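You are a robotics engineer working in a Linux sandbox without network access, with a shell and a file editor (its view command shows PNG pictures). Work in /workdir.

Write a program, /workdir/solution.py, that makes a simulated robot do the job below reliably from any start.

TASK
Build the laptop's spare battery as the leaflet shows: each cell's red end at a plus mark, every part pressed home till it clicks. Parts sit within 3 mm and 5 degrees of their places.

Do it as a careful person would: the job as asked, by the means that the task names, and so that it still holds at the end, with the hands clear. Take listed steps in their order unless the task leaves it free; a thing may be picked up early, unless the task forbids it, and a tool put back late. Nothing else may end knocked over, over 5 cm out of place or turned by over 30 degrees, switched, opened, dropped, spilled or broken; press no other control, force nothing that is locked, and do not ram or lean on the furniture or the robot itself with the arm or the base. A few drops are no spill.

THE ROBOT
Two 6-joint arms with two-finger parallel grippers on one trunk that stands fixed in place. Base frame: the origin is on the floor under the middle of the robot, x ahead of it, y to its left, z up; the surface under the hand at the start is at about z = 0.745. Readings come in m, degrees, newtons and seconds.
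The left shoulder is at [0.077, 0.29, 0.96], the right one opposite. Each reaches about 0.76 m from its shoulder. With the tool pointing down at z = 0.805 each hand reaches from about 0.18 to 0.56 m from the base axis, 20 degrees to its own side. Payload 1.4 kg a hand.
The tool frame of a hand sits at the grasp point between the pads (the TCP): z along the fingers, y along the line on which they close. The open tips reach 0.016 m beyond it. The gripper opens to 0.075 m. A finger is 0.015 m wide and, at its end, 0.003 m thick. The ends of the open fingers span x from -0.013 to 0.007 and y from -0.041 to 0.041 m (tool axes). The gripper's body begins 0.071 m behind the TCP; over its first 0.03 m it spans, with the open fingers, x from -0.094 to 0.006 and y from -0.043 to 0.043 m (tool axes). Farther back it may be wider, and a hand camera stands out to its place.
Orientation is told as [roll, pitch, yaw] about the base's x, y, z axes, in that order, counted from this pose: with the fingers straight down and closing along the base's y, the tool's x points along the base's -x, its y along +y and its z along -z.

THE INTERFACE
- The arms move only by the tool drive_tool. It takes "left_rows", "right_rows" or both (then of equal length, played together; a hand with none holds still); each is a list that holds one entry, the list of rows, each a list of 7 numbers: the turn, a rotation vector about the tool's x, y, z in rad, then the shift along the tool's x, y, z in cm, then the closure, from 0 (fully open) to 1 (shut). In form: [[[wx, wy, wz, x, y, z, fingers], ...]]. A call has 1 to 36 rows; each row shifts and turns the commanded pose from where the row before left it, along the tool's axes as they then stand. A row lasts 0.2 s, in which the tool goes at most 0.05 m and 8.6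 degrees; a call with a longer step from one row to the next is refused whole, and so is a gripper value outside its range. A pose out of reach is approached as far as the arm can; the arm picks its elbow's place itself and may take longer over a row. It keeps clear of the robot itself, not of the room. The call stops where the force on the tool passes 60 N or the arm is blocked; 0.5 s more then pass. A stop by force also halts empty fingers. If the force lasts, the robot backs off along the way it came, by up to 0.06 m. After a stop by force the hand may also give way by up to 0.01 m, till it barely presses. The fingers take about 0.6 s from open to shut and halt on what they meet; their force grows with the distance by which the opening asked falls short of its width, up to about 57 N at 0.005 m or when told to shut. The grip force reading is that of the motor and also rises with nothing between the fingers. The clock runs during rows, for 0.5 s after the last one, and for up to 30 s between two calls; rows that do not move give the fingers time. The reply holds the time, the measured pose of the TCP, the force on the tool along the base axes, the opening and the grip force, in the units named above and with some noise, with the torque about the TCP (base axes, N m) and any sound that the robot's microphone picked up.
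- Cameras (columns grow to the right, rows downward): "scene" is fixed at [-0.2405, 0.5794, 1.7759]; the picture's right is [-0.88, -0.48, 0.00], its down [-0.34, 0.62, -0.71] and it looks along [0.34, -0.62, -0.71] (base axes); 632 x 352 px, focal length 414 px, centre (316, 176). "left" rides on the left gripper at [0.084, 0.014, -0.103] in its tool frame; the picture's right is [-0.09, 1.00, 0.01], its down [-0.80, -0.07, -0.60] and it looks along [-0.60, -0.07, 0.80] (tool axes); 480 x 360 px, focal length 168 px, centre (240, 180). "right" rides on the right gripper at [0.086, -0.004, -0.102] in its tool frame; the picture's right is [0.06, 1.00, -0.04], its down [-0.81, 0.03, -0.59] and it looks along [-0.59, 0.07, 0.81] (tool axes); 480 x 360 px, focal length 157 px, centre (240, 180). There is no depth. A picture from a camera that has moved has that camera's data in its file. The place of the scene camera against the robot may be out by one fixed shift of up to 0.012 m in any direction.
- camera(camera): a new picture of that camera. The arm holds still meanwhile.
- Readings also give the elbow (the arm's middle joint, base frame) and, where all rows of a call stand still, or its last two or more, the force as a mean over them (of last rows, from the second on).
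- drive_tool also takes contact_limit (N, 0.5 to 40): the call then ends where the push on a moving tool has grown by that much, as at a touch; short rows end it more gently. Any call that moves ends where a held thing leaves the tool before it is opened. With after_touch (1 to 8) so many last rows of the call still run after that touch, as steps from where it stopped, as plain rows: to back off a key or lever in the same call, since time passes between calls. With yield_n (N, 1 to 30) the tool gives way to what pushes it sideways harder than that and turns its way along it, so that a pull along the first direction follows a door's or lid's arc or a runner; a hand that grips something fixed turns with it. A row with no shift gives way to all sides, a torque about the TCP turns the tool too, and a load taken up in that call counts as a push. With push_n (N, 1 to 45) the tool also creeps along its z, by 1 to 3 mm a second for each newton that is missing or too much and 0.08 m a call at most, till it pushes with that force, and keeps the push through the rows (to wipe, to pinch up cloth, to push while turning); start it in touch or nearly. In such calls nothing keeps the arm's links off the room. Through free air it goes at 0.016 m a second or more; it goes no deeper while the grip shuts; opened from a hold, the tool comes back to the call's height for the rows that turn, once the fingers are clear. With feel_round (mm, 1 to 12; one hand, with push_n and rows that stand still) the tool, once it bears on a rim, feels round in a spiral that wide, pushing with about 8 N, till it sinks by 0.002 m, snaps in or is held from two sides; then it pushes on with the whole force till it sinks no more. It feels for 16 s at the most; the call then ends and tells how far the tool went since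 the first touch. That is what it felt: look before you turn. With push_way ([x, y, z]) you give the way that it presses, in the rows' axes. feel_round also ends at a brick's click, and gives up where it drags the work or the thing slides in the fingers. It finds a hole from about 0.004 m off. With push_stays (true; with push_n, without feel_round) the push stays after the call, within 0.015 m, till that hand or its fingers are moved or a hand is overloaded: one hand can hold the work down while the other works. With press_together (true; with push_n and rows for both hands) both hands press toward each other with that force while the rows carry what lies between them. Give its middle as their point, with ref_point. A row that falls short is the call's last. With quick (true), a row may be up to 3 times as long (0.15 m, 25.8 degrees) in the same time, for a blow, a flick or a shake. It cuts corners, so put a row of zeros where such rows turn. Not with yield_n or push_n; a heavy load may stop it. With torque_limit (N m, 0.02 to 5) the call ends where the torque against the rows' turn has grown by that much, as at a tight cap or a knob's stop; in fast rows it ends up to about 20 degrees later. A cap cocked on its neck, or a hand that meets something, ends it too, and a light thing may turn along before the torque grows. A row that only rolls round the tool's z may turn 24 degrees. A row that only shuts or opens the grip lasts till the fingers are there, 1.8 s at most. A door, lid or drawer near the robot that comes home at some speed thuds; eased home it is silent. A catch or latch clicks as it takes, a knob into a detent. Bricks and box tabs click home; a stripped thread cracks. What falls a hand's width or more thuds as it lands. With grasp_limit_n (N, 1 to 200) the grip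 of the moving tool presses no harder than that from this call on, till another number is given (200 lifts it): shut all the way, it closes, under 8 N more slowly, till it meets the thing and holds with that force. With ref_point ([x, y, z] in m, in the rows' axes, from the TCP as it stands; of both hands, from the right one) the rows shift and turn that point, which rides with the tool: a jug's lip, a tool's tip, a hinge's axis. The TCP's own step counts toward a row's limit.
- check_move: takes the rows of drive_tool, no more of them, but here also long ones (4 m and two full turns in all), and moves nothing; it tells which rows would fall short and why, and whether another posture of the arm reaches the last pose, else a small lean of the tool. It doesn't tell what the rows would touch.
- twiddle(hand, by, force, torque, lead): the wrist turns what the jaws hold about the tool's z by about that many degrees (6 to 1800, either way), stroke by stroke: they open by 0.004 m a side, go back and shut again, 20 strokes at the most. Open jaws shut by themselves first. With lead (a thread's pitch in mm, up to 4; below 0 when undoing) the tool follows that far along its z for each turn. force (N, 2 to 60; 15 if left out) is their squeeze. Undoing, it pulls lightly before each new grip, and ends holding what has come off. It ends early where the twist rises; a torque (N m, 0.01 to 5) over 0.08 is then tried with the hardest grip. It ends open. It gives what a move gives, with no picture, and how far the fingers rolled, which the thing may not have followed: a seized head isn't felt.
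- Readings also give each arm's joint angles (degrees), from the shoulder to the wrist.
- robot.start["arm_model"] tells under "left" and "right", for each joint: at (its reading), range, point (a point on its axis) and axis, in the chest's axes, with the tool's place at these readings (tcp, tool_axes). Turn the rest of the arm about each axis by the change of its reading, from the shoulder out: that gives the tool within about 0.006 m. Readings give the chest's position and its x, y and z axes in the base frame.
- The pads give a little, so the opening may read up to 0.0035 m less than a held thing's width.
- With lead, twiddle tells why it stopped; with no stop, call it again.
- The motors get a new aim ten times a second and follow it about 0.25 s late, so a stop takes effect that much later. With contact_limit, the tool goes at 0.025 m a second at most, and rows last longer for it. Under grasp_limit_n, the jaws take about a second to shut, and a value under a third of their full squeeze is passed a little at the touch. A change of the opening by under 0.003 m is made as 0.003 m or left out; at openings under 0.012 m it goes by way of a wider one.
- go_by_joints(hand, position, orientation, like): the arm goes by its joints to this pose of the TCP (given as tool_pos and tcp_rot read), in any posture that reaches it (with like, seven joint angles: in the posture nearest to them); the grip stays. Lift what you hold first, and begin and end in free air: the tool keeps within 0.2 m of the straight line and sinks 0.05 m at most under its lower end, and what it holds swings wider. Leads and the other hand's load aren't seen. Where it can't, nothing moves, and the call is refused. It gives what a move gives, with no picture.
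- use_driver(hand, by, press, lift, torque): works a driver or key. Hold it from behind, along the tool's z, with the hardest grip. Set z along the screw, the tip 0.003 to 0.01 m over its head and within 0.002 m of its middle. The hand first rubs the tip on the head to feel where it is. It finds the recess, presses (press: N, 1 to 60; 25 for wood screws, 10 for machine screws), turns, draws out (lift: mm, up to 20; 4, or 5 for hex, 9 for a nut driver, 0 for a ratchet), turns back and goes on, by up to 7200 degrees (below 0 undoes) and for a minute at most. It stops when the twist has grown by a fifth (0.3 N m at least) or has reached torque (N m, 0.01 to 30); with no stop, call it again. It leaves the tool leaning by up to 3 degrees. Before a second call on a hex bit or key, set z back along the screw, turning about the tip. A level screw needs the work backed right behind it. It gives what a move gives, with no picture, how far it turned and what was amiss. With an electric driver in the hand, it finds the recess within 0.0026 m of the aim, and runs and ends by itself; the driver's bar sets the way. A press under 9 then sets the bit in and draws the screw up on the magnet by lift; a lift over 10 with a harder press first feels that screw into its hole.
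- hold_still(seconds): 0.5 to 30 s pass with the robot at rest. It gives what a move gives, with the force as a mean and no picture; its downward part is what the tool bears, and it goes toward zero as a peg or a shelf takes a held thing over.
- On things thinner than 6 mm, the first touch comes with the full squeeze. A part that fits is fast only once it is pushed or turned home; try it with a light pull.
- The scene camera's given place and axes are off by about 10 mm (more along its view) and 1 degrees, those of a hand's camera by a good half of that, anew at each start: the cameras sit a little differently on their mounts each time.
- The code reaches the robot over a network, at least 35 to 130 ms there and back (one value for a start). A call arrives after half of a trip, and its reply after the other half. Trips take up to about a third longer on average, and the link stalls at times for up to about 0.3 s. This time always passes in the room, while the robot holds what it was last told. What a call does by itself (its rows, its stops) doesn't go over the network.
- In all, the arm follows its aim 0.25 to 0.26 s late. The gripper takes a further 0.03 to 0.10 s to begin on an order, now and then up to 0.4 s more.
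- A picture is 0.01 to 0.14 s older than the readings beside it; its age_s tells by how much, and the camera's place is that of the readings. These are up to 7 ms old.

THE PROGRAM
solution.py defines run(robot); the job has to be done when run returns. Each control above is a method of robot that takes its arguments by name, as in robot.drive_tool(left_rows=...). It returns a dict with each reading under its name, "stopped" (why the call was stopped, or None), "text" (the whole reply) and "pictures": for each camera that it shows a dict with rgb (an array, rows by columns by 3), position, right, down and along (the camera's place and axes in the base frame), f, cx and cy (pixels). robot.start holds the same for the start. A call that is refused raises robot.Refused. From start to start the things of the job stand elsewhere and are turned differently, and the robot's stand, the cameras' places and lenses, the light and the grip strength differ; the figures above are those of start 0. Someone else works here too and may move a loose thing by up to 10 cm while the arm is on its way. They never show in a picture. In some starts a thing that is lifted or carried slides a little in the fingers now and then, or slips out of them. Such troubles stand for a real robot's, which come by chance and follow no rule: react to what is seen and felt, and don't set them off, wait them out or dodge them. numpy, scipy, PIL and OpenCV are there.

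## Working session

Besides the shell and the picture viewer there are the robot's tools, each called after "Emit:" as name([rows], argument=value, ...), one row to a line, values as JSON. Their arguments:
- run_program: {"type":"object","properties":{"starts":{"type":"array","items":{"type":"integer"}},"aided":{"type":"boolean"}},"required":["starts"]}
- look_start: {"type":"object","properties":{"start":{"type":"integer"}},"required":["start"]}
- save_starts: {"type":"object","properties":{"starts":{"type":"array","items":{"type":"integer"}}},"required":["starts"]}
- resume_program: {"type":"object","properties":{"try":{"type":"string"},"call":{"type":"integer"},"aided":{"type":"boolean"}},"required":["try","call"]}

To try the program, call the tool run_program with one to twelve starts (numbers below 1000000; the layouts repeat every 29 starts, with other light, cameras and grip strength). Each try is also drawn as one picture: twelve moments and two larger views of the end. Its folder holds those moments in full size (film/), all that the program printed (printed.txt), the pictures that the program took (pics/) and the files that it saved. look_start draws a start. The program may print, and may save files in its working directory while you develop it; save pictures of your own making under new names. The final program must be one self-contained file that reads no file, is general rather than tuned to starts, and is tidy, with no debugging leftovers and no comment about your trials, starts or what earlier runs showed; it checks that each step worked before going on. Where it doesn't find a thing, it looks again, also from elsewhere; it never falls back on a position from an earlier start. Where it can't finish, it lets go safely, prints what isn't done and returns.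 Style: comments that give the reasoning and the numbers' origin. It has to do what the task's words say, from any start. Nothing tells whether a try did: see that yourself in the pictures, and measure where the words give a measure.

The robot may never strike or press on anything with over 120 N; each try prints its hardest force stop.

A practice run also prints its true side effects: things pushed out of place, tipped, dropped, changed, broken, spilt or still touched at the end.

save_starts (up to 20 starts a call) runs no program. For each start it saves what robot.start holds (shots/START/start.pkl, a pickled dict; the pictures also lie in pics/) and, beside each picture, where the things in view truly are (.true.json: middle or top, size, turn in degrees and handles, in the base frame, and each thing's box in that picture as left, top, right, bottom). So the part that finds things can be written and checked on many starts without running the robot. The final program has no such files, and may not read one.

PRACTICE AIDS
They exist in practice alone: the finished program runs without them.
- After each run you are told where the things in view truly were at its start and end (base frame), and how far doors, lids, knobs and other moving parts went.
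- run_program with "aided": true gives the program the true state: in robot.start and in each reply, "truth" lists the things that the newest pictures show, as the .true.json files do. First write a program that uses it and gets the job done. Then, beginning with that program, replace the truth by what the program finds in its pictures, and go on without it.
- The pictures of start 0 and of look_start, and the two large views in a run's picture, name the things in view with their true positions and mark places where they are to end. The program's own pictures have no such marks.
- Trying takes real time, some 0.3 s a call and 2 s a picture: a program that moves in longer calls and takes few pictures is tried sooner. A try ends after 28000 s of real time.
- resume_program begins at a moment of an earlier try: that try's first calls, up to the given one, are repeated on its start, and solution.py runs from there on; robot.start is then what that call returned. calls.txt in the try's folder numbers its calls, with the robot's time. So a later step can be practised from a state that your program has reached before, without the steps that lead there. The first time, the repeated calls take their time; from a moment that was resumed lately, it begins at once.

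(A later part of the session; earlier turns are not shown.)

View /workdir/v/a.png

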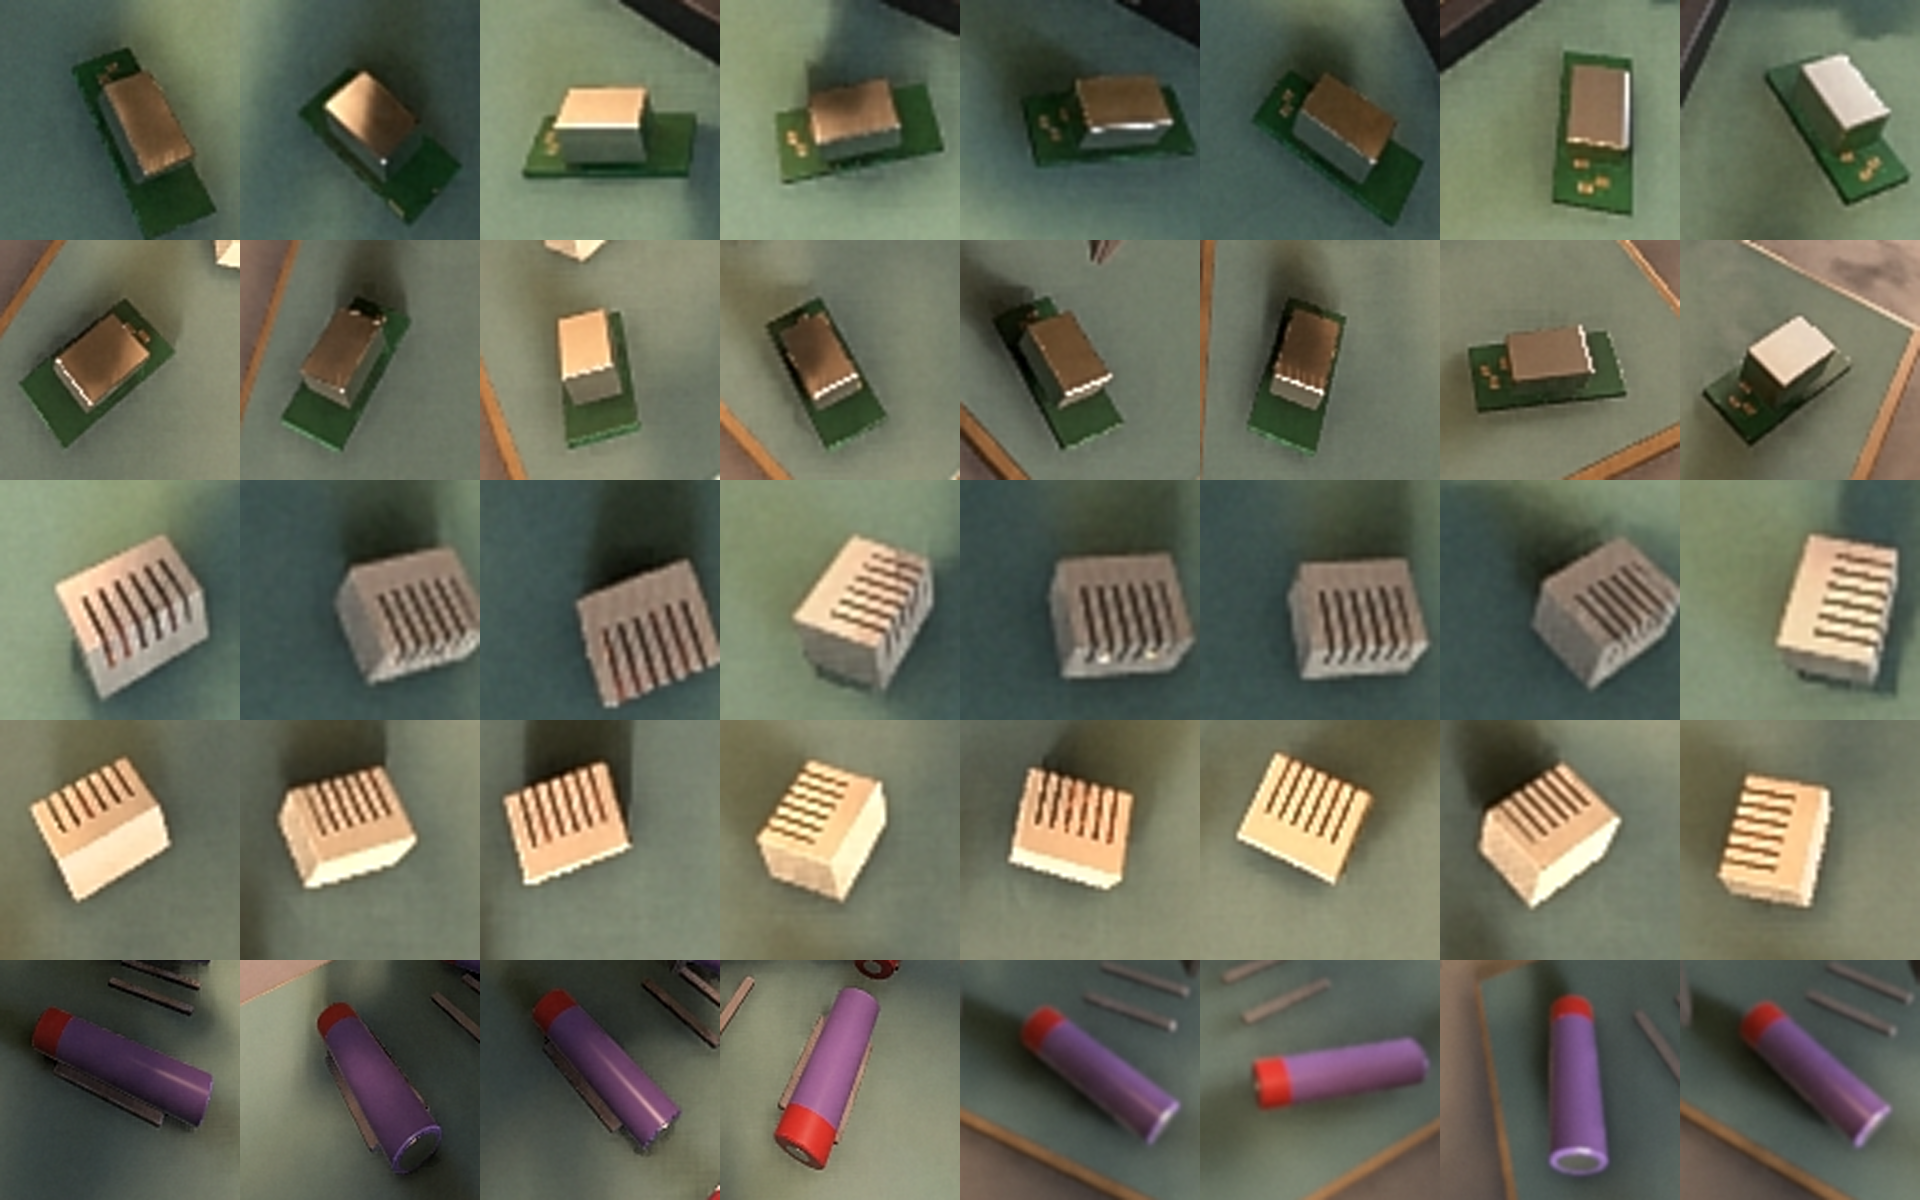

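```bash
cd /workdir && ls -la . dev runs && wc -l dev/*.py && cat dev/base.py dev/kin.py
```

```text
.:
total 40
drwxr-xr-x  8 agent agent 4096 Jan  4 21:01 .
drwxr-xr-x 22 root  root  4096 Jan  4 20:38 ..
drwxr-xr-x  2 agent agent 4096 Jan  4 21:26 dev
drwxr-xr-x  2 agent agent 4096 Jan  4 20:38 pics
drwxr-xr-x 11 agent agent 4096 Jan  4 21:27 runs
drwxr-xr-x 22 agent agent 4096 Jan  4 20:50 shots
-rw-r--r--  1 agent agent 6153 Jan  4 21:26 solution.py
drwxr-xr-x  3 agent agent 4096 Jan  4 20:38 start0
drwxr-xr-x  2 agent agent 4096 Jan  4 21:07 v

dev:
total 136624
drwxr-xr-x 2 agent agent      4096 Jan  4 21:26 .
drwxr-xr-x 8 agent agent      4096 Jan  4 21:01 ..
-rw-r--r-- 1 agent agent      1900 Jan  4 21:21 base.py
-rw-r--r-- 1 agent agent 139801542 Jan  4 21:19 cal.pkl
-rw-r--r-- 1 agent agent      1007 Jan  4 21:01 e1.py
-rw-r--r-- 1 agent agent      1599 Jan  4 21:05 e2.py
-rw-r--r-- 1 agent agent      1624 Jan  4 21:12 e3.py
-rw-r--r-- 1 agent agent       853 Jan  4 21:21 e4.py
-rw-r--r-- 1 agent agent      2392 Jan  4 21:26 e5.py
-rw-r--r-- 1 agent agent      7159 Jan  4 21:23 fing.pkl
-rw-r--r-- 1 agent agent      1622 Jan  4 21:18 fitm.py
-rw-r--r-- 1 agent agent      1861 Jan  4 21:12 kin.py
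-rw-r--r-- 1 agent agent       569 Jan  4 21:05 mont.py
-rw-r--r-- 1 agent agent       399 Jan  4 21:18 sh.pkl
-rw-r--r-- 1 agent agent      1019 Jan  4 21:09 t1.py
-rw-r--r-- 1 agent agent       675 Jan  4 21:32 t2.py
-rw-r--r-- 1 agent agent       418 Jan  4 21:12 t3.py
-rw-r--r-- 1 agent agent      1938 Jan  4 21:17 t4.py
-rw-r--r-- 1 agent agent       367 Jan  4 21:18 t5.py
-rw-r--r-- 1 agent agent      3234 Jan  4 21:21 t6.py
-rw-r--r-- 1 agent agent      3273 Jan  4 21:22 t7.py
-rw-r--r-- 1 agent agent       999 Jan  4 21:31 t8.py
-rw-r--r-- 1 agent agent      8184 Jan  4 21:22 trk.py

runs:
total 44
drwxr-xr-x 11 agent agent 4096 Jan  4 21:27 .
drwxr-xr-x  8 agent agent 4096 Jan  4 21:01 ..
drwxr-xr-x  4 agent agent 4096 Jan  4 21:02 002_start0
drwxr-xr-x  4 agent agent 4096 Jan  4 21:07 003_start0
drwxr-xr-x  4 agent agent 4096 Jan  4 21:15 004_start0
drwxr-xr-x  4 agent agent 4096 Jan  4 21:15 004_start3
drwxr-xr-x  4 agent agent 4096 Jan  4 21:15 004_start6
drwxr-xr-x  4 agent agent 4096 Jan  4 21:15 004_start7
drwxr-xr-x  4 agent agent 4096 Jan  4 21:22 005_start7
drwxr-xr-x  4 agent agent 4096 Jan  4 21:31 006_start0
drwxr-xr-x  4 agent agent 4096 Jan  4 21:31 006_start3
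   32 dev/base.py
   23 dev/e1.py
   36 dev/e2.py
   33 dev/e3.py
   18 dev/e4.py
   51 dev/e5.py
   25 dev/fitm.py
   39 dev/kin.py
   11 dev/mont.py
   20 dev/t1.py
   12 dev/t2.py
   10 dev/t3.py
   36 dev/t4.py
    8 dev/t5.py
   45 dev/t6.py
   48 dev/t7.py
   16 dev/t8.py
  130 dev/trk.py
  593 total
import numpy as np, pickle, cv2
from scipy.spatial.transform import Rotation as Rot
R0=np.diag([-1.,1.,-1.])
def rpy(r,p,y): return Rot.from_euler('xyz',[r,p,y],degrees=True).as_matrix()@R0
def torpy(R): return Rot.from_matrix(R@R0.T).as_euler('xyz',degrees=True)
LOG=[]
class Arm:
    def __init__(s,robot,side):
        s.robot=robot; s.side=side; s.read(robot.start); s.cp=s.p.copy(); s.cR=s.R.copy(); s.g=0.
    def read(s,r):
        s.r=r; s.p=np.array(r[s.side+'_tool_pos']); s.R=rpy(*r[s.side+'_tcp_rot']); s.F=np.array(r[s.side+'_contact_force']); s.w=r[s.side+'_grip_width']
    def rows(s,p,R,g=None,step=0.04,ang=8.,still=0,n=None):
        if g is not None: s.g=g
        p=np.array(p,float)
        w=Rot.from_matrix(s.cR.T@R).as_rotvec(); d=p-s.cp
        n=n or max(1,int(np.ceil(np.linalg.norm(d)/step)),int(np.ceil(np.degrees(np.linalg.norm(w))/ang)))
        out=[];Rc=s.cR
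        for i in range(n):
            out.append([*map(float,w/n),*map(float,Rc.T@d/n*100),float(s.g)]); Rc=Rc@Rot.from_rotvec(w/n).as_matrix()
        out+=[[0,0,0,0,0,0,float(s.g)]]*still
        s.cp=p;s.cR=R
        return out
    def go(s,p,R=None,g=None,step=0.04,still=0,n=None,tag='',**kw):
        rows=s.rows(p,s.cR if R is None else R,g,step,still=still,n=n)
        r=s.robot.drive_tool(**{s.side+'_rows':[rows]},**kw); s.read(r)
        LOG.append(('go',s.side,tag,s.cp.copy(),s.cR.copy(),r))
        TXT(s.side,tag,'t',r['time'],'cmd',s.cp.round(4),torpy(s.cR).round(1),'err',((s.p-s.cp)*1000).round(1),(Rot.from_matrix(s.R@s.cR.T).as_rotvec(degrees=True)).round(1),'F',s.F,'w',s.w,r['stopped'],list(r.get('pictures',{})))
        return r
    def pic(s,tag='',cam=None):
        r=s.robot.camera(camera=cam or s.side); LOG.append(('pic',cam or s.side,tag,s.cp.copy(),s.cR.copy(),r)); return r
def dump(): pickle.dump(LOG,open('log.pkl','wb'))
def TXT(*a): print(*a,file=open('log.txt','a'))
import numpy as np
from scipy.spatial.transform import Rotation as Rot
LIM=np.radians([[-148,173],[-88,118],[2,175],[-88,88],[2,178],[-118,118]])
def rotv(w):
    w=np.asarray(w,float);a=np.sqrt(w@w)
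    K=np.array([[0,-w[2],w[1]],[w[2],0,-w[0]],[-w[1],w[0],0]])
    if a<1e-9: return np.eye(3)+K
    return np.eye(3)+np.sin(a)/a*K+(1-np.cos(a))/a/a*K@K
def chain(side):
    s=1 if side=='left' else -1
    P=np.array([[.06,.3*s,-.041],[.08,.3*s,0],[.08,.3*s,.264],[.02,.3*s,.509],[.02,.3*s,.583],[.02,.3*s,.583]])+[0,0,.96]
    A=np.array([[0,0,-s],[0,1,0],[0,1,0],[0,1,0],[-s,0,0],[0,1,0]],float)
    return P,A,np.array([.064,.1336*s,.583+.96]),np.array([[1,0,0],[0,0,-s],[0,s,0]],float)
def fk(side,q,full=False):
    P,A,t,Rt=chain(side);R=np.eye(3);o=np.zeros(3);Ps=[];As=[]
    for j in range(6):
        Ps.append(R@P[j]+o);As.append(R@A[j])
        Q=rotv(A[j]*q[j]);o=o+R@(P[j]-Q@P[j]);R=R@Q
    if full: return R@t+o,R@Rt,np.array(Ps),np.array(As)
    return R@t+o,R@Rt
def ik(side,p,R):
    s=1 if side=='left' else -1
    W=p-R@np.array([.044,0,.1664])-[.06,.3*s,.96]
    az=np.arctan2(W[1],W[0]);Rl=rotv([0,0,-az])@R
    z=Rl[:,2]
    q5=np.arccos(np.clip(-s*z[1],-1,1));ph=np.arctan2(z[0],z[2])%(2*np.pi)
    r=np.hypot(W[0],W[1])-.02-.074*np.sin(ph);h=W[2]-.074*np.cos(ph)
    l1=.264;l2=np.hypot(.06,.245);c=(r*r+h*h-l1*l1-l2*l2)/(2*l1*l2)
    if abs(c)>1: return None
    e=np.arccos(c);q2=np.arctan2(r,h)-np.arctan2(l2*np.sin(e),l1+l2*c);q3=e+np.arctan2(.06,.245)
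    q=np.array([-s*az,q2,q3,ph-q2-q3,q5,0])
    D=fk(side,q)[1].T@R
    q[5]=-s*np.arctan2(D[1,0],D[0,0])
    return q
def margin(side,p,R):
    q=ik(side,np.array(p,float),R)
    if q is None: return -99
    return min(np.degrees(np.minimum(q-LIM[:,0],LIM[:,1]-q).min()),np.degrees(q[2])-25)
def qof(r,side): return np.radians(np.array(r[side+'_joint angles'])[[0,1,3,4,5,6]])
```

```bash
cd /workdir && cat dev/trk.py dev/fitm.py
```

```text
import numpy as np, cv2
from scipy.spatial import ConvexHull
from scipy.spatial.transform import Rotation as Rot
from dev.kin import rotv
def pose(R=None,p=(0,0,0)):
    T=np.eye(4)
    if R is not None: T[:3,:3]=R
    T[:3,3]=p; return T
def inv(T): return pose(T[:3,:3].T,-T[:3,:3].T@T[:3,3])
def apply(T,X): return np.asarray(X)@T[:3,:3].T+T[:3,3]
def expo(v): return pose(rotv(v[:3]),v[3:])
def logo(T): return np.r_[Rot.from_matrix(T[:3,:3]).as_rotvec(),T[:3,3]]
COL=dict(ground=(115,135,110),black=(62,50,46),red=(185,50,40),white=(215,185,160),metal=(190,165,145),purple=(140,85,160),green=(40,72,32),gold=(190,150,80),slot=(40,30,25),finger=(35,28,26))
MAT=list(COL);COLS=np.array([COL[m] for m in MAT],float)
def box(x,y,z,m): return (np.array([[a,b,c] for a in x for b in y for c in z],float),m)
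class Model:
    def __init__(s,solids,gap=2.0,like=None):
        s.V=np.vstack([v for v,m in solids])*1e-3
        if like is not None:
            s.P=s.V[like.ia]*(1-like.t)+s.V[like.ib]*like.t; return
        s.planes=[];s.mat=[];ia=[];ib=[];t=[];N=[];o=0;s.verts=[]
        for v,m in solids:
            h=ConvexHull(v);eq=h.equations
            u=np.unique(eq.round(5)+0.,axis=0);u[:,3]*=1e-3
            s.planes.append(u);s.mat.append(MAT.index(m));s.verts.append(v*1e-3)
            for i,(tri,nb) in enumerate(zip(h.simplices,h.neighbors)):
                for k in range(3):
                    j=nb[k]
                    if j<i or eq[i,:3]@eq[j,:3]>0.9999: continue
                    a,b=tri[(k+1)%3],tri[(k+2)%3];L=np.linalg.norm(v[a]-v[b])
                    if L<1.5: continue
                    n=max(1,int(L/gap))
                    for w in (np.arange(n)+.5)/n: ia.append(o+a);ib.append(o+b);t.append(w);N.append([eq[i,:3],eq[j,:3]])
            o+=len(v)
        s.ia=np.array(ia);s.ib=np.array(ib);s.t=np.array(t)[:,None];s.N=np.array(N)
        s.P=s.V[s.ia]*(1-s.t)+s.V[s.ib]*s.t
        s.D=s.V[s.ib]-s.V[s.ia];s.D/=np.linalg.norm(s.D,axis=1,keepdims=True)
def cast(scene,rays):
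    n=len(rays);depth=np.full(n,9.);mat=np.zeros(n,int);nor=np.zeros((n,3));own=np.full(n,-1)
    rx=rays[:,0].copy();ry=rays[:,1].copy()
    for k,(M,T) in enumerate(scene):
        for pl,m,v in zip(M.planes,M.mat,M.verts):
            c=apply(T,v)
            if c[:,2].min()>1e-3:
                c=c[:,:2]/c[:,2:];lo=c.min(0);hi=c.max(0)
                i=np.flatnonzero((rx>lo[0])&(rx<hi[0])&(ry>lo[1])&(ry<hi[1]))
                if not len(i): continue
            else: i=np.arange(n)
            nn=pl[:,:3]@T[:3,:3].T;d=nn@T[:3,3]-pl[:,3]
            den=rays[i]@nn.T;den[den==0]=1e-12;t=d/den
            ent=np.where(den<0,t,-9);f=ent.argmax(1);t0=ent.max(1)
            ok=(t0<np.where(den>0,t,9).min(1))&(t0>0)&(t0<depth[i]);i=i[ok]
            depth[i]=t0[ok];mat[i]=m;nor[i]=nn[f[ok]];own[i]=k
    return depth,mat,nor,own
class Pic:
    def __init__(s,p):
        s.rgb=p['rgb'];s.im=p['rgb'].astype('f4');s.f=p['f'];s.c=np.array([p['cx'],p['cy']])-.5
        U,_,Vt=np.linalg.svd(np.c_[p['right'],p['down'],p['along']]);s.told=pose(U@Vt,p['position'])
    def px(s,X): return X[...,:2]/np.maximum(X[...,2:],1e-3)*s.f+s.c
    def ray(s,u): return np.concatenate([(u-s.c)/s.f,np.ones(u.shape[:-1]+(1,))],-1)
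    def at(s,u,im=None):
        u=u.astype('f4');return cv2.remap(s.im if im is None else im,u[...,0],u[...,1],cv2.INTER_LINEAR,borderMode=cv2.BORDER_REPLICATE)
def outline(pic,M,T,others=(),up=None,room=1.5):
    X=apply(T,M.P);u=pic.px(X);eye=inv(T)[:3,3]
    front=np.einsum('nkj,nj->nk',M.N,eye-M.P)>0
    smooth=(M.N[:,0]*M.N[:,1]).sum(1)>.9
    i=np.flatnonzero(front.any(1)&~(smooth&front.all(1))&(X[:,2]>.02)&(u>4).all(1)&(u<2*pic.c-4).all(1))
    X=X[i];u=u[i];d=pic.px(X+M.D[i]@T[:3,:3].T*1e-4)-u;ln=np.linalg.norm(d,axis=1)+1e-9;n=np.c_[-d[:,1],d[:,0]]/ln[:,None]
    offs=np.array([-room,-.15,.15,room])
    dep,mat,nor,own=[a.reshape(len(i),4,*a.shape[1:]) for a in cast([(M,T),*others],pic.ray(u[:,None]+offs[:,None]*n[:,None]).reshape(-1,3))]
    same=lambda a,b,c=.9:(mat[:,a]==mat[:,b])&(((nor[:,a]*nor[:,b]).sum(1)>c)|(mat[:,a]==0))
    ok=same(0,1,.5)&same(2,3,.5)&~same(1,2)&(dep[:,1:3].min(1)>X[:,2]-.003)&(own[:,1:3]==0).any(1)
    up=-pic.told[2,:3]*-1 if up is None else up
    shade=np.where(mat==0,1,.6+.4*(nor@up))
    col=COLS[mat]*shade[...,None];step=col[:,3]-col[:,0]
    ok&=np.linalg.norm(step,axis=1)>20
    return i[ok],step[ok]/np.linalg.norm(step[ok],axis=1,keepdims=True),np.minimum(1,ln[ok]*1e1),mat[ok][:,[0,3]]
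def search(pic,M,T,i,step,reach):
    X=apply(T,M.P[i]);u=pic.px(X);d=pic.px(X+M.D[i]@T[:3,:3].T*1e-4)-u;d/=np.linalg.norm(d,axis=1,keepdims=True)+1e-12;n=np.c_[-d[:,1],d[:,0]]
    t=np.arange(-reach-1.5,reach+1.6,.5);U=u[:,None]+t[:,None]*n[:,None]
    pr=sum(pic.at(U+k*d[:,None]) for k in(-.8,0,.8))/3
    c=np.einsum('ntc,nc->nt',pr,step)
    g=(c[:,4:]-c[:,:-4])*.5+(c[:,3:-1]-c[:,1:-3])*.5;t=t[2:-2]
    pk=(g[:,1:-1]>=g[:,2:])&(g[:,1:-1]>g[:,:-2])&(g[:,1:-1]>5)
    sc=np.where(pk,np.sqrt(np.abs(g[:,1:-1]))*np.exp(-.7*(t[1:-1]/reach)**2),0);k=sc.argmax(1)+1;r=np.arange(len(k))
    a,b,e=g[r,k-1],g[r,k],g[r,k+1];off=t[k]+.25*(a-e)/np.minimum(a-2*b+e,-1e-6)
    ok=sc.max(1)>0
    return ok,u+np.where(ok,off,0)[:,None]*n,n,np.clip(b/25,0,1)*ok
def jac(pic,T,P,n):
    X=apply(T,P);g=np.c_[n,-(n*X[:,:2]).sum(1)/X[:,2]]*pic.f/X[:,2:];g=g@T[:3,:3]
    return np.c_[np.cross(P,g),g]
def track(pic,M,T,others=(),reaches=(5,3,2,1.5),prior=np.array([.1]*3+[.02]*3)):
    T0=T
    for reach in reaches:
        i,step,dens,mats=outline(pic,M,T,others)
        if len(i)<10: return None
        ok,u,n,w=search(pic,M,T,i,step,reach);w=w*dens
        for it in range(4):
            r=((u-pic.px(apply(T,M.P[i])))*n).sum(1);J=jac(pic,T,M.P[i],n)
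            ww=w/(1+(r/(reach*.25))**2)
            H=(J*ww[:,None]).T@J
            T=T@expo(np.linalg.solve(H+np.diag(prior**-2.),J.T@(ww*r)-logo(inv(T0)@T)/prior**2))
    r=((u-pic.px(apply(T,M.P[i])))*n).sum(1)
    return dict(T=T,H=H,i=i,u=u,n=n,w=ww,r=r,mats=mats,good=(dens*(ok&(abs(r)<.7))).sum()/dens.sum())
def draw(pic,items,k=4,pad=12):
    us=[pic.px(apply(T,M.P[outline(pic,M,T,room=.2)[0]])) for M,T in items];a=np.vstack(us)
    lo=np.maximum(a.min(0)-pad,0).astype(int);hi=np.minimum(a.max(0)+pad,2*pic.c).astype(int)
    im=cv2.resize(pic.rgb[lo[1]:hi[1],lo[0]:hi[0]],None,fx=k,fy=k,interpolation=cv2.INTER_CUBIC)
    for x,y in (a-lo+.5)*k-.5: cv2.circle(im,(int(round(x)),int(round(y))),0 if k<4 else 1,(0,255,255),-1)
    return im
SH=dict(W=25,Hb=10,x0=-122.5,pitch=69,wall=1.5,tt=1.2,tw=6,th=17.5,yc=12.3,pw=9.3,fl=2,pc=9,pl=6.2,pa=1.3,mc=10.5,ml=4,ma=1.3,g0=86,g1=105,gw=20.3,gf=4,c0=107.5,c1=122.5,cw=11.5,cf=2,ch=5,pl2=6.2)
def shell_solids(d):
    d=type('d',(),d);S=[box((-124,124),(-d.W,d.W),(0,d.fl),'black')];z=(0.01,d.Hb)
    xe=d.x0+3*d.pitch
    S+=[box((-124,xe),(-(d.yc-d.pw),d.yc-d.pw),z,'black'),box((d.g1,d.c0),(-d.W+1,d.W-1),z,'black'),box((xe-d.wall,d.g0),(-d.W+1,d.W-1),z,'black'),box((-124,d.x0+d.wall),(-d.W+1,d.W-1),z,'black')]
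    S+=[box((d.g0,d.g1),(-d.gw,d.gw),(0.01,d.gf),'black'),box((d.c0,d.c1),(-d.cw,d.cw),(0.01,d.cf+.01),'black'),box((d.c1,124),(-d.cw,d.cw),(.01,d.ch),'black')]
    for k in (1,2): x=d.x0+k*d.pitch;S.append(box((x-d.wall,x+d.wall),(-d.W+1,d.W-1),z,'black'))
    for s in (-1,1):
        y=s*d.yc
        S+=[box((-124,xe),(s*(d.yc+d.pw),s*d.W),z,'black'),box((xe,d.c0),(s*d.gw,s*d.W),z,'black'),box((d.c0,124),(s*d.cw,s*d.W),z,'black')]
        for k in range(4):
            x=d.x0+k*d.pitch;S.append(box((x-d.tt,x+d.tt),(y-d.tw,y+d.tw),(d.Hb,d.th),'metal'));zz=(d.fl-.5,d.fl+.05)
            if k: c=x-d.pc;S+=[box((c-d.pl,c+d.pl),(y-d.pa,y+d.pa),zz,'red'),box((c-d.pa,c+d.pa),(y-d.pl2,y+d.pl2),zz,'red')]
            if k<3: c=x+d.mc;S.append(box((c-d.ml,c+d.ml),(y-d.ma,y+d.ma),zz,'white'))
    return S
def join(items):
    J=Model.__new__(Model)
    J.P=np.vstack([apply(T,M.P) for M,T in items]);J.D=np.vstack([M.D@T[:3,:3].T for M,T in items]);J.N=np.vstack([M.N@T[:3,:3].T for M,T in items])
    J.planes=[p@inv(T) for M,T in items for p in M.planes];J.mat=[m for M,T in items for m in M.mat];J.verts=[apply(T,v) for M,T in items for v in M.verts]
    return J
from dev.trk import *
def fit_shape(fn,D,views,keys=None,rounds=4,lens=False,others=None,gap=2.0,reaches=(2,1.5),sig=1.0,minq=.4):
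    """views: dicts with pic, fit['T'].  Schur-complement Gauss-Newton on the shape parameters."""
    keys=keys or list(D)
    for rd in range(rounds):
        M=Model(fn(D),gap);dP=[(Model(fn({**D,k:D[k]+.01}),like=M).P-M.P)/.01 for k in keys];dP=np.array(dP)
        n=len(keys);H=np.eye(n)/sig**2;g=np.zeros(n);LH={};qs=[]
        for v in views:
            pic=v['pic'];pic.im=pic.rgb.astype('f4');f=track(pic,M,v['fit']['T'],v.get('others',()),reaches=reaches,**({'prior':v['prior']} if 'prior' in v else {}));pic.im=None
            if f is None: continue
            v['fit']=f;qs.append(f['good'])
            if f['good']<minq: continue
            J=jac(pic,f['T'],M.P[f['i']],f['n']);K=np.einsum('knj,nj->nk',dP[:,f['i']],J[:,3:]);sw=np.sqrt(f['w'])[:,None]
            e=(f['u']-pic.c);rad=(e*f['n']).sum(1);Ln=np.c_[rad,rad*(e**2).sum(1)/pic.f**2,f['n']]
            Jw=J*sw;Hp=Jw.T@Jw+np.diag(v.get('prior',np.ones(6))**-2.)
            proj=lambda A:A*sw-Jw@np.linalg.solve(Hp,Jw.T@(A*sw))
            K2=proj(K);r=f['r']*sw[:,0];H+=K2.T@(K*sw);g+=K2.T@r
            if lens:
                Ln=proj(Ln);a=LH.setdefault((v['start'],v['side']),[0,0]);a[0]+=Ln.T@Ln;a[1]+=Ln.T@r
        x=np.linalg.solve(H,g)
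        for k,d in zip(keys,x): D[k]=round(float(D[k]+d*1.4),2)
        print(rd,np.mean(qs).round(3),np.abs(x).max().round(2))
    print(D)
    for k,a in LH.items(): print(k,np.linalg.solve(*a).round(4),np.sqrt(np.diag(np.linalg.inv(a[0]))).round(3))
    return D
```

```bash
cd /workdir && cat dev/t6.py dev/t7.py dev/mont.py dev/e5.py
```

```text
import os;os.environ['OPENBLAS_NUM_THREADS']='1'
import pickle
from dev.fitm import *
from dev.kin import *
from dev.base import rpy
np.set_printoptions(suppress=True,linewidth=200,precision=2)
V=pickle.load(open('dev/cal.pkl','rb'))
def grav(side,q):
    p,R,P,A=fk(side,q,True)
    com=[P[0],(P[1]+P[2])/2,(P[2]+P[3])/2,(P[3]+P[4])/2,P[4]+R[:,2]*.01,P[4]+R[:,2]*.06+R[:,0]*.015];m=[0,1.2,.9,.4,.35,.7]
    return np.array([sum(np.cross(com[k]-P[j],[0,0,-9.8*m[k]])@A[j] for k in range(j,6)) for j in range(6)])
def tw(W,A,P,s):
    R=W[:3,:3];return np.vstack([R.T@A.T,R.T@np.cross(A,W[:3,3]-P).T/s])
def lin(W,A,s): return np.vstack([np.zeros((3,3)),W[:3,:3].T@A.T/s])
D=np.pi/180
for s in (0,6,3,7):
    vs=[v for v in V if v['start']==s and v['fit']['good']>.5];mt={}
    for v in vs:
        side=v['side'];v['q']=qof(v['r'],side);v['dq']=v['q']-qof(v['prev'],side);v['tool']=pose(rpy(*v['r'][side+'_tcp_rot']),v['r'][side+'_tool_pos']);v['g']=grav(side,v['q'])
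    for side in ('left','right'): mt[side]=expo(np.mean([logo(inv(v['tool'])@v['pic'].told) for v in vs if v['side']==side],0))
    for v in vs:
        T=v['pic'].told@inv(mt[v['side']]);v['q']=ik(v['side'],T[:3,3],T[:3,:3])
    for mode in ('o','od','ogd','ogdb','ogds','ogdl'):
        n=6+6*5+9;W=vs[0]['W'];x=np.zeros(7+2*n);sc0=vs[0]['sc']
        sg=np.r_[[.006]*3,[.004]*3,[.4*D]*3,[2*D]*3,[.5*D if 'g' in mode else 1e-9]*6,[.2*D if 'd' in mode else 1e-9]*6,[.2*D if 'b' in mode else 1e-9]*6,[.01 if 's' in mode else 1e-9]*6,[.01 if 'l' in mode else 1e-9]*3,[.003 if 'l' in mode else 1e-9]*6]
        sg=np.r_[[.1]*3,[.1]*3,.05,sg,sg]
        for it in range(6):
            H=np.diag(sg**-2.);g=-x/sg**2;px=[];ee=[]
            for v in vs:
                o=7+n*(v['side']=='right');a=x[o:o+n];sc=sc0+x[6];Ww=W@expo(x[:6])
                B=np.hstack([np.diag(b) for b in (np.ones(6),v['g'],np.tanh(v['dq']/.01),np.tanh(v['g']/.05),v['q']-[0,.6,1.4,1.2,1.57,0])])
                p,R,P,A=fk(v['side'],v['q']+B@a[6:36],True)
                Lk=np.array([(P[2]-P[1])/.264,(P[3]-P[2])/.252,(P[4]-P[3])/.074])
                C=pose(None,P[0]+a[42:45]@Lk)@expo(a[36:42])@pose(None,-P[0])@pose(R,p)@mt[v['side']]@expo(a[:6]);T=inv(C)@Ww;T[:3,3]/=sc
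                r=logo(inv(T)@v['fit']['T']);Jq=-tw(Ww,A,P,sc)
                J=np.zeros((6,len(x)));J[:,:6]=np.diag([1,1,1,1/sc,1/sc,1/sc]);J[3:,6]=-T[:3,:3].T@T[:3,3]/sc
                J[:,o:o+n]=np.hstack([-tw(Ww,C[:3,:3].T,C[:3,3],sc),-lin(Ww,C[:3,:3].T,sc),Jq@B,-tw(Ww,np.eye(3),P[0],sc),-lin(Ww,np.eye(3),sc),-lin(Ww,Lk,sc)])
                Wt=np.linalg.inv(np.linalg.inv(v['fit']['H'])*1.2**2+Jq@Jq.T*(.05*D)**2);Wt/=1+r@Wt@r/12
                H+=J.T@Wt@J;g+=J.T@Wt@r;px.append(np.sqrt(r@v['fit']['H']@r/v['fit']['w'].sum()));ee.append(r)
            x+=np.linalg.solve(H,g)
        sd=np.sqrt(np.diag(np.linalg.inv(H)))
        print(s,mode,'px med %.2f p90 %.2f'%(np.median(px),np.percentile(px,90)),np.median(np.abs(ee),0)*1.48*([57.3]*3+[1e3]*3),'W',x[:3]/D,x[3:7]*1e3)
        if mode=='ogd':
            print('   sd',sd[:3]/D,sd[3:7]*1e3,sd[7:10]/D,sd[10:13]*1e3,sd[13:19]/D)
            for o in (7,7+n): a=x[o:o+n];print('   m',a[:3]/D,a[3:6]*1e3,'o',a[6:12]/D,'g',a[13:17]/D,'d',a[18:24]/D)
import os;os.environ['OPENBLAS_NUM_THREADS']='1'
import pickle
from dev.fitm import *
from dev.kin import *
from dev.base import rpy
from dev.mont import mont
np.set_printoptions(suppress=True,linewidth=200,precision=2)
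Z=[16,13,4,-8,-22,-36,-50]
F=dict(zt=16,zf=16)
for k,(xo,t,xf) in enumerate(zip([3,4,4,4,4,4,4],[2,3,5,8,11,18,25],[-3,-5,-10,-17,-26,-36,-48])): F.update({f'xo{k}':xo,f't{k}':t,f'xf{k}':xf})
def fsol(d,s=1):
    ring=[[(d[f'xo{k}']+1,0,z if k else d['zt']),(d[f'xo{k}'],s*d[f't{k}'],z if k else d['zt']),(d[f'xf{k}']+1,s*1.5,z if k else d['zf']),(d[f'xf{k}'],0,z if k else d['zf'])] for k,z in enumerate(Z)]
    return [(np.array(a+b,float),'finger') for a,b in zip(ring,ring[1:])]
G={}
for v in pickle.load(open('dev/cal.pkl','rb')):
    h=v['side'];G.setdefault((v['start'],h),[]).append((v['pic'],v['r'][h+'_grip_width'],inv(v['pic'].told)@pose(rpy(*v['r'][h+'_tcp_rot']),v['r'][h+'_tool_pos'])))
for s in range(20):
    d=pickle.load(open(f'shots/{s}/start.pkl','rb'))
    for h in('left','right'):
        pic=Pic(d['pictures'][h]);G.setdefault((s,h),[]).append((pic,d[h+'_grip_width'],inv(pic.told)@pose(rpy(*d[h+'_tcp_rot']),d[h+'_tool_pos'])))
T0={k:v[0][2] for k,v in G.items()};T=dict(T0);keys=list(F);F0=dict(F)
sg=np.array([.006]*3+[.004]*3)
for rd,reach in enumerate((9,9,6,6,4,4,3,3,2,2,2,2,1.5,1.5)):
    Ms=[Model(fsol(F,s),1.2) for s in(1,-1)]
    dP=np.array([np.vstack([(Model(fsol({**F,k:F[k]+.01},s),like=M).P-M.P)/.01 for s,M in zip((1,-1),Ms)]) for k in keys]);n=len(keys)
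    pw=np.array([10 if k[0]=='z' else .1 for k in keys]);H=np.diag(pw+.3);g=pw*[F0[k]-F[k] for k in keys];qs=[];back={}
    for key,vs in G.items():
        A=np.zeros((6+n,6+n));b=np.zeros(6+n);vs=vs[-13:]
        for pic,w,_ in vs:
            pic.im=pic.rgb.astype('f4');M=join([(Ms[0],pose(None,[0,w/2,0])),(Ms[1],pose(None,[0,-w/2,0]))])
            i,step,dens,mats=outline(pic,M,T[key],room=1.);k=(mats==0).any(1)&(M.P[i,2]>-.047)&(pic.px(apply(T[key],M.P[i]))[:,1]<pic.px(apply(T[key],np.array([[0,0,-.058]])))[0,1]);i=i[k]
            ok,u,nn,ww=search(pic,M,T[key],i,step[k],reach);X=apply(T[key],M.P[i]);r=((u-pic.px(X))*nn).sum(1);ww=ww*dens[k]/(1+(r/reach/.35)**2);pic.im=None
            J=np.c_[jac(pic,np.eye(4),X,nn),np.einsum('knj,nj->nk',dP[:,i],jac(pic,T[key],M.P[i],nn)[:,3:])]
            A+=(J*ww[:,None]).T@J;b+=J.T@(ww*r);qs.append((ok&(abs(r)<.6)).mean())
        A[:6,:6]+=np.diag(sg**-2);b[:6]-=logo(T[key]@inv(T0[key]))/sg**2
        S=np.linalg.solve(A[:6,:6],np.c_[A[:6,6:],b[:6]]);H+=A[6:,6:]-A[6:,:6]@S[:,:-1];g+=b[6:]-A[6:,:6]@S[:,-1];back[key]=S
    x=np.linalg.solve(H,g)
    for key,S in back.items(): T[key]=expo(S[:,-1]-S[:,:-1]@x)@T[key]
    for k,d in zip(keys,x): F[k]=round(float(F[k]+d),2)
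    print(rd,np.mean(qs).round(2),abs(x).max().round(2),end='; ')
print(F)
E={k:logo(T0[k]@inv(T[k]))*([57.3]*3+[1e3]*3) for k in G}
for k in list(G)[:8]: print(k,E[k])
print(np.mean(list(E.values()),0),np.std(list(E.values()),0),np.linalg.norm(np.array(list(E.values()))[:,3:],axis=1))
ims=[]
for k in list(G)[:6]:
    pic,w,_=G[k][len(ims)];ims.append(draw(pic,[(join([(Ms[0],pose(None,[0,w/2,0])),(Ms[1],pose(None,[0,-w/2,0]))]),T[k])],3))
mont(ims,'v/a.png',3,1,rot=False);pickle.dump((F,T),open('dev/fing.pkl','wb'))
import sys
from PIL import Image
def mont(files,out,cols=3,scale=1,rot=True,crop=None):
    ims=[Image.open(f).convert('RGB') if isinstance(f,str) else Image.fromarray(f) for f in files]
    if crop: ims=[i.crop(crop) for i in ims]
    if rot: ims=[i.rotate(180) for i in ims]
    ims=[i.resize((int(i.width*scale),int(i.height*scale)),Image.LANCZOS) for i in ims]
    w=max(i.width for i in ims);h=max(i.height for i in ims)
    W=Image.new('RGB',(w*cols,h*((len(ims)+cols-1)//cols)))
    for k,i in enumerate(ims): W.paste(i,((k%cols)*w,(k//cols)*h))
    W.save(out)
def run(robot):
    try: main(robot)
    finally: dump()
def main(robot):
    LOG.append(('start','','',None,None,robot.start))
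    L=Arm(robot,'left');R=Arm(robot,'right')
    T={t['name']:t for t in robot.start['truth'][::-1]}
    rng=np.random.default_rng(1)
    def go(A,*a,**k):
        r=A.go(*a,**k)
        ex=[l for l in r['text'].split('\n') if 'reach' in l or 'short' in l]
        if ex: print('   ',ex); A.cp=A.p.copy();A.cR=A.R.copy()
        return r
    go(L,[0.3,0.42,1.0],rpy(0,0,0))
    last=0
    for A,name in ((R,'guard board'),(R,'battery connector'),(R,'battery lid'),(L,'battery cell')):
        c=np.array(T[name]['centre'])
        if A is L: last=0
        for i in range(12):
            for k in range(5000):
                yaw=rng.uniform(-130,130)
                if abs(yaw-last)>130: continue
                Q=rpy(rng.uniform(-10,10),rng.uniform(-25,10),yaw)
                p=c+[rng.uniform(-.05,.05),rng.uniform(-.05,.05),.05]-Q[:,0]*[1,1,0]*rng.uniform(0.01,.08)
                cam=p+Q@[.083,0,-.1]; v=Q.T@(c-cam); zc=v@[-.6,0,.8]
                if cam[0]<.2 or zc<0.05 or abs(v[1])/zc>.8 or not -0.6<(v@[-.8,0,-.6])/zc<-0.15: continue
                if margin(A.side,p,Q)>4 and all(margin(A.side,A.cp+(p-A.cp)*t,A.cR@rotv(Rot.from_matrix(A.cR.T@Q).as_rotvec()*t))>2 for t in np.linspace(0,1,8)): break
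            else: continue
            last=yaw
            go(A,p,Q,still=2); A.pic(name)
    c=np.array(T['battery shell']['centre'])+[-.1,-.05,0]
    Q=rpy(0,0,45)
    go(R,c+[0,0,.06],rpy(0,0,0));go(R,c+[0,0,.06],Q)
    for i in range(4):
        go(R,c+[0,0,.04],tag='rep');go(R,c+[0,0.005,.06],tag='up')
    for i in range(3):
        go(R,c+[0,0,.04],tag='repslow',n=8);go(R,c+[0,0.005,.06],tag='up')
    q=ik('right',R.cp,R.cR)
    for j in range(6):
        for d in [.5]+[.06]*5+[-.1]*(5 if j==0 else 11):
            q[j]+=np.radians(d);go(R,*fk('right',q),tag=f'j{j}')
    go(R,c+[0,0,.03],Q,g=1,still=3)
    for i in range(16):
        r=go(R,R.cp-[0,0,.004],tag='press',still=2)
        if r['stopped']: print(r['text'][-400:]);break
    R.pic('pressed')
    go(R,c+[0,0,.03],Q,still=2,tag='free')
    r=go(R,c+[0,0,-.02],Q,n=10,tag='touch',contact_limit=4);print(r['stopped'])
    go(R,R.cp+[0,0,.02],Q,n=2,tag='after')
    r=go(R,R.cp,Q,n=20,tag='push',push_n=15);print(r['text'][-500:])
    go(R,R.cp+[0,0,.03],Q,n=2,tag='after')
```

```bash
cd /workdir && ls v start0/pics shots/0 shots/0/pics runs/006_start0 && python3 - <<'E'
import pickle
d=pickle.load(open('shots/0/start.pkl','rb'))
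print(d.keys())
import json,glob
for f in glob.glob('shots/0/pics/*true.json')[:1]:
    for t in json.load(open(f)): print(t)
E
```

```text
runs/006_start0:
calls.txt
film
film.png
log.pkl
log.txt
pics
printed.txt
solution.py

shots/0:
pics
start.pkl

shots/0/pics:
000_left.json
000_left.png
000_left.true.json
000_right.json
000_right.png
000_right.true.json
000_scene.json
000_scene.png
000_scene.true.json

start0/pics:
000_left.json
000_left.png
000_right.json
000_right.png
000_scene.json
000_scene.png

v:
a.png
b.png
c.png
dict_keys(['stopped', 'text', 'time', 'left_tool_pos', 'left_tcp_rot', 'left_contact_force', 'left_moment', 'left_grip_width', 'left_grasp_force', 'left_joint angles', 'left_elbow', 'right_tool_pos', 'right_tcp_rot', 'right_contact_force', 'right_moment', 'right_grip_width', 'right_grasp_force', 'right_joint angles', 'right_elbow', 'chest position', 'chest axes', 'pictures', 'arm_model'])
time_s
things
```

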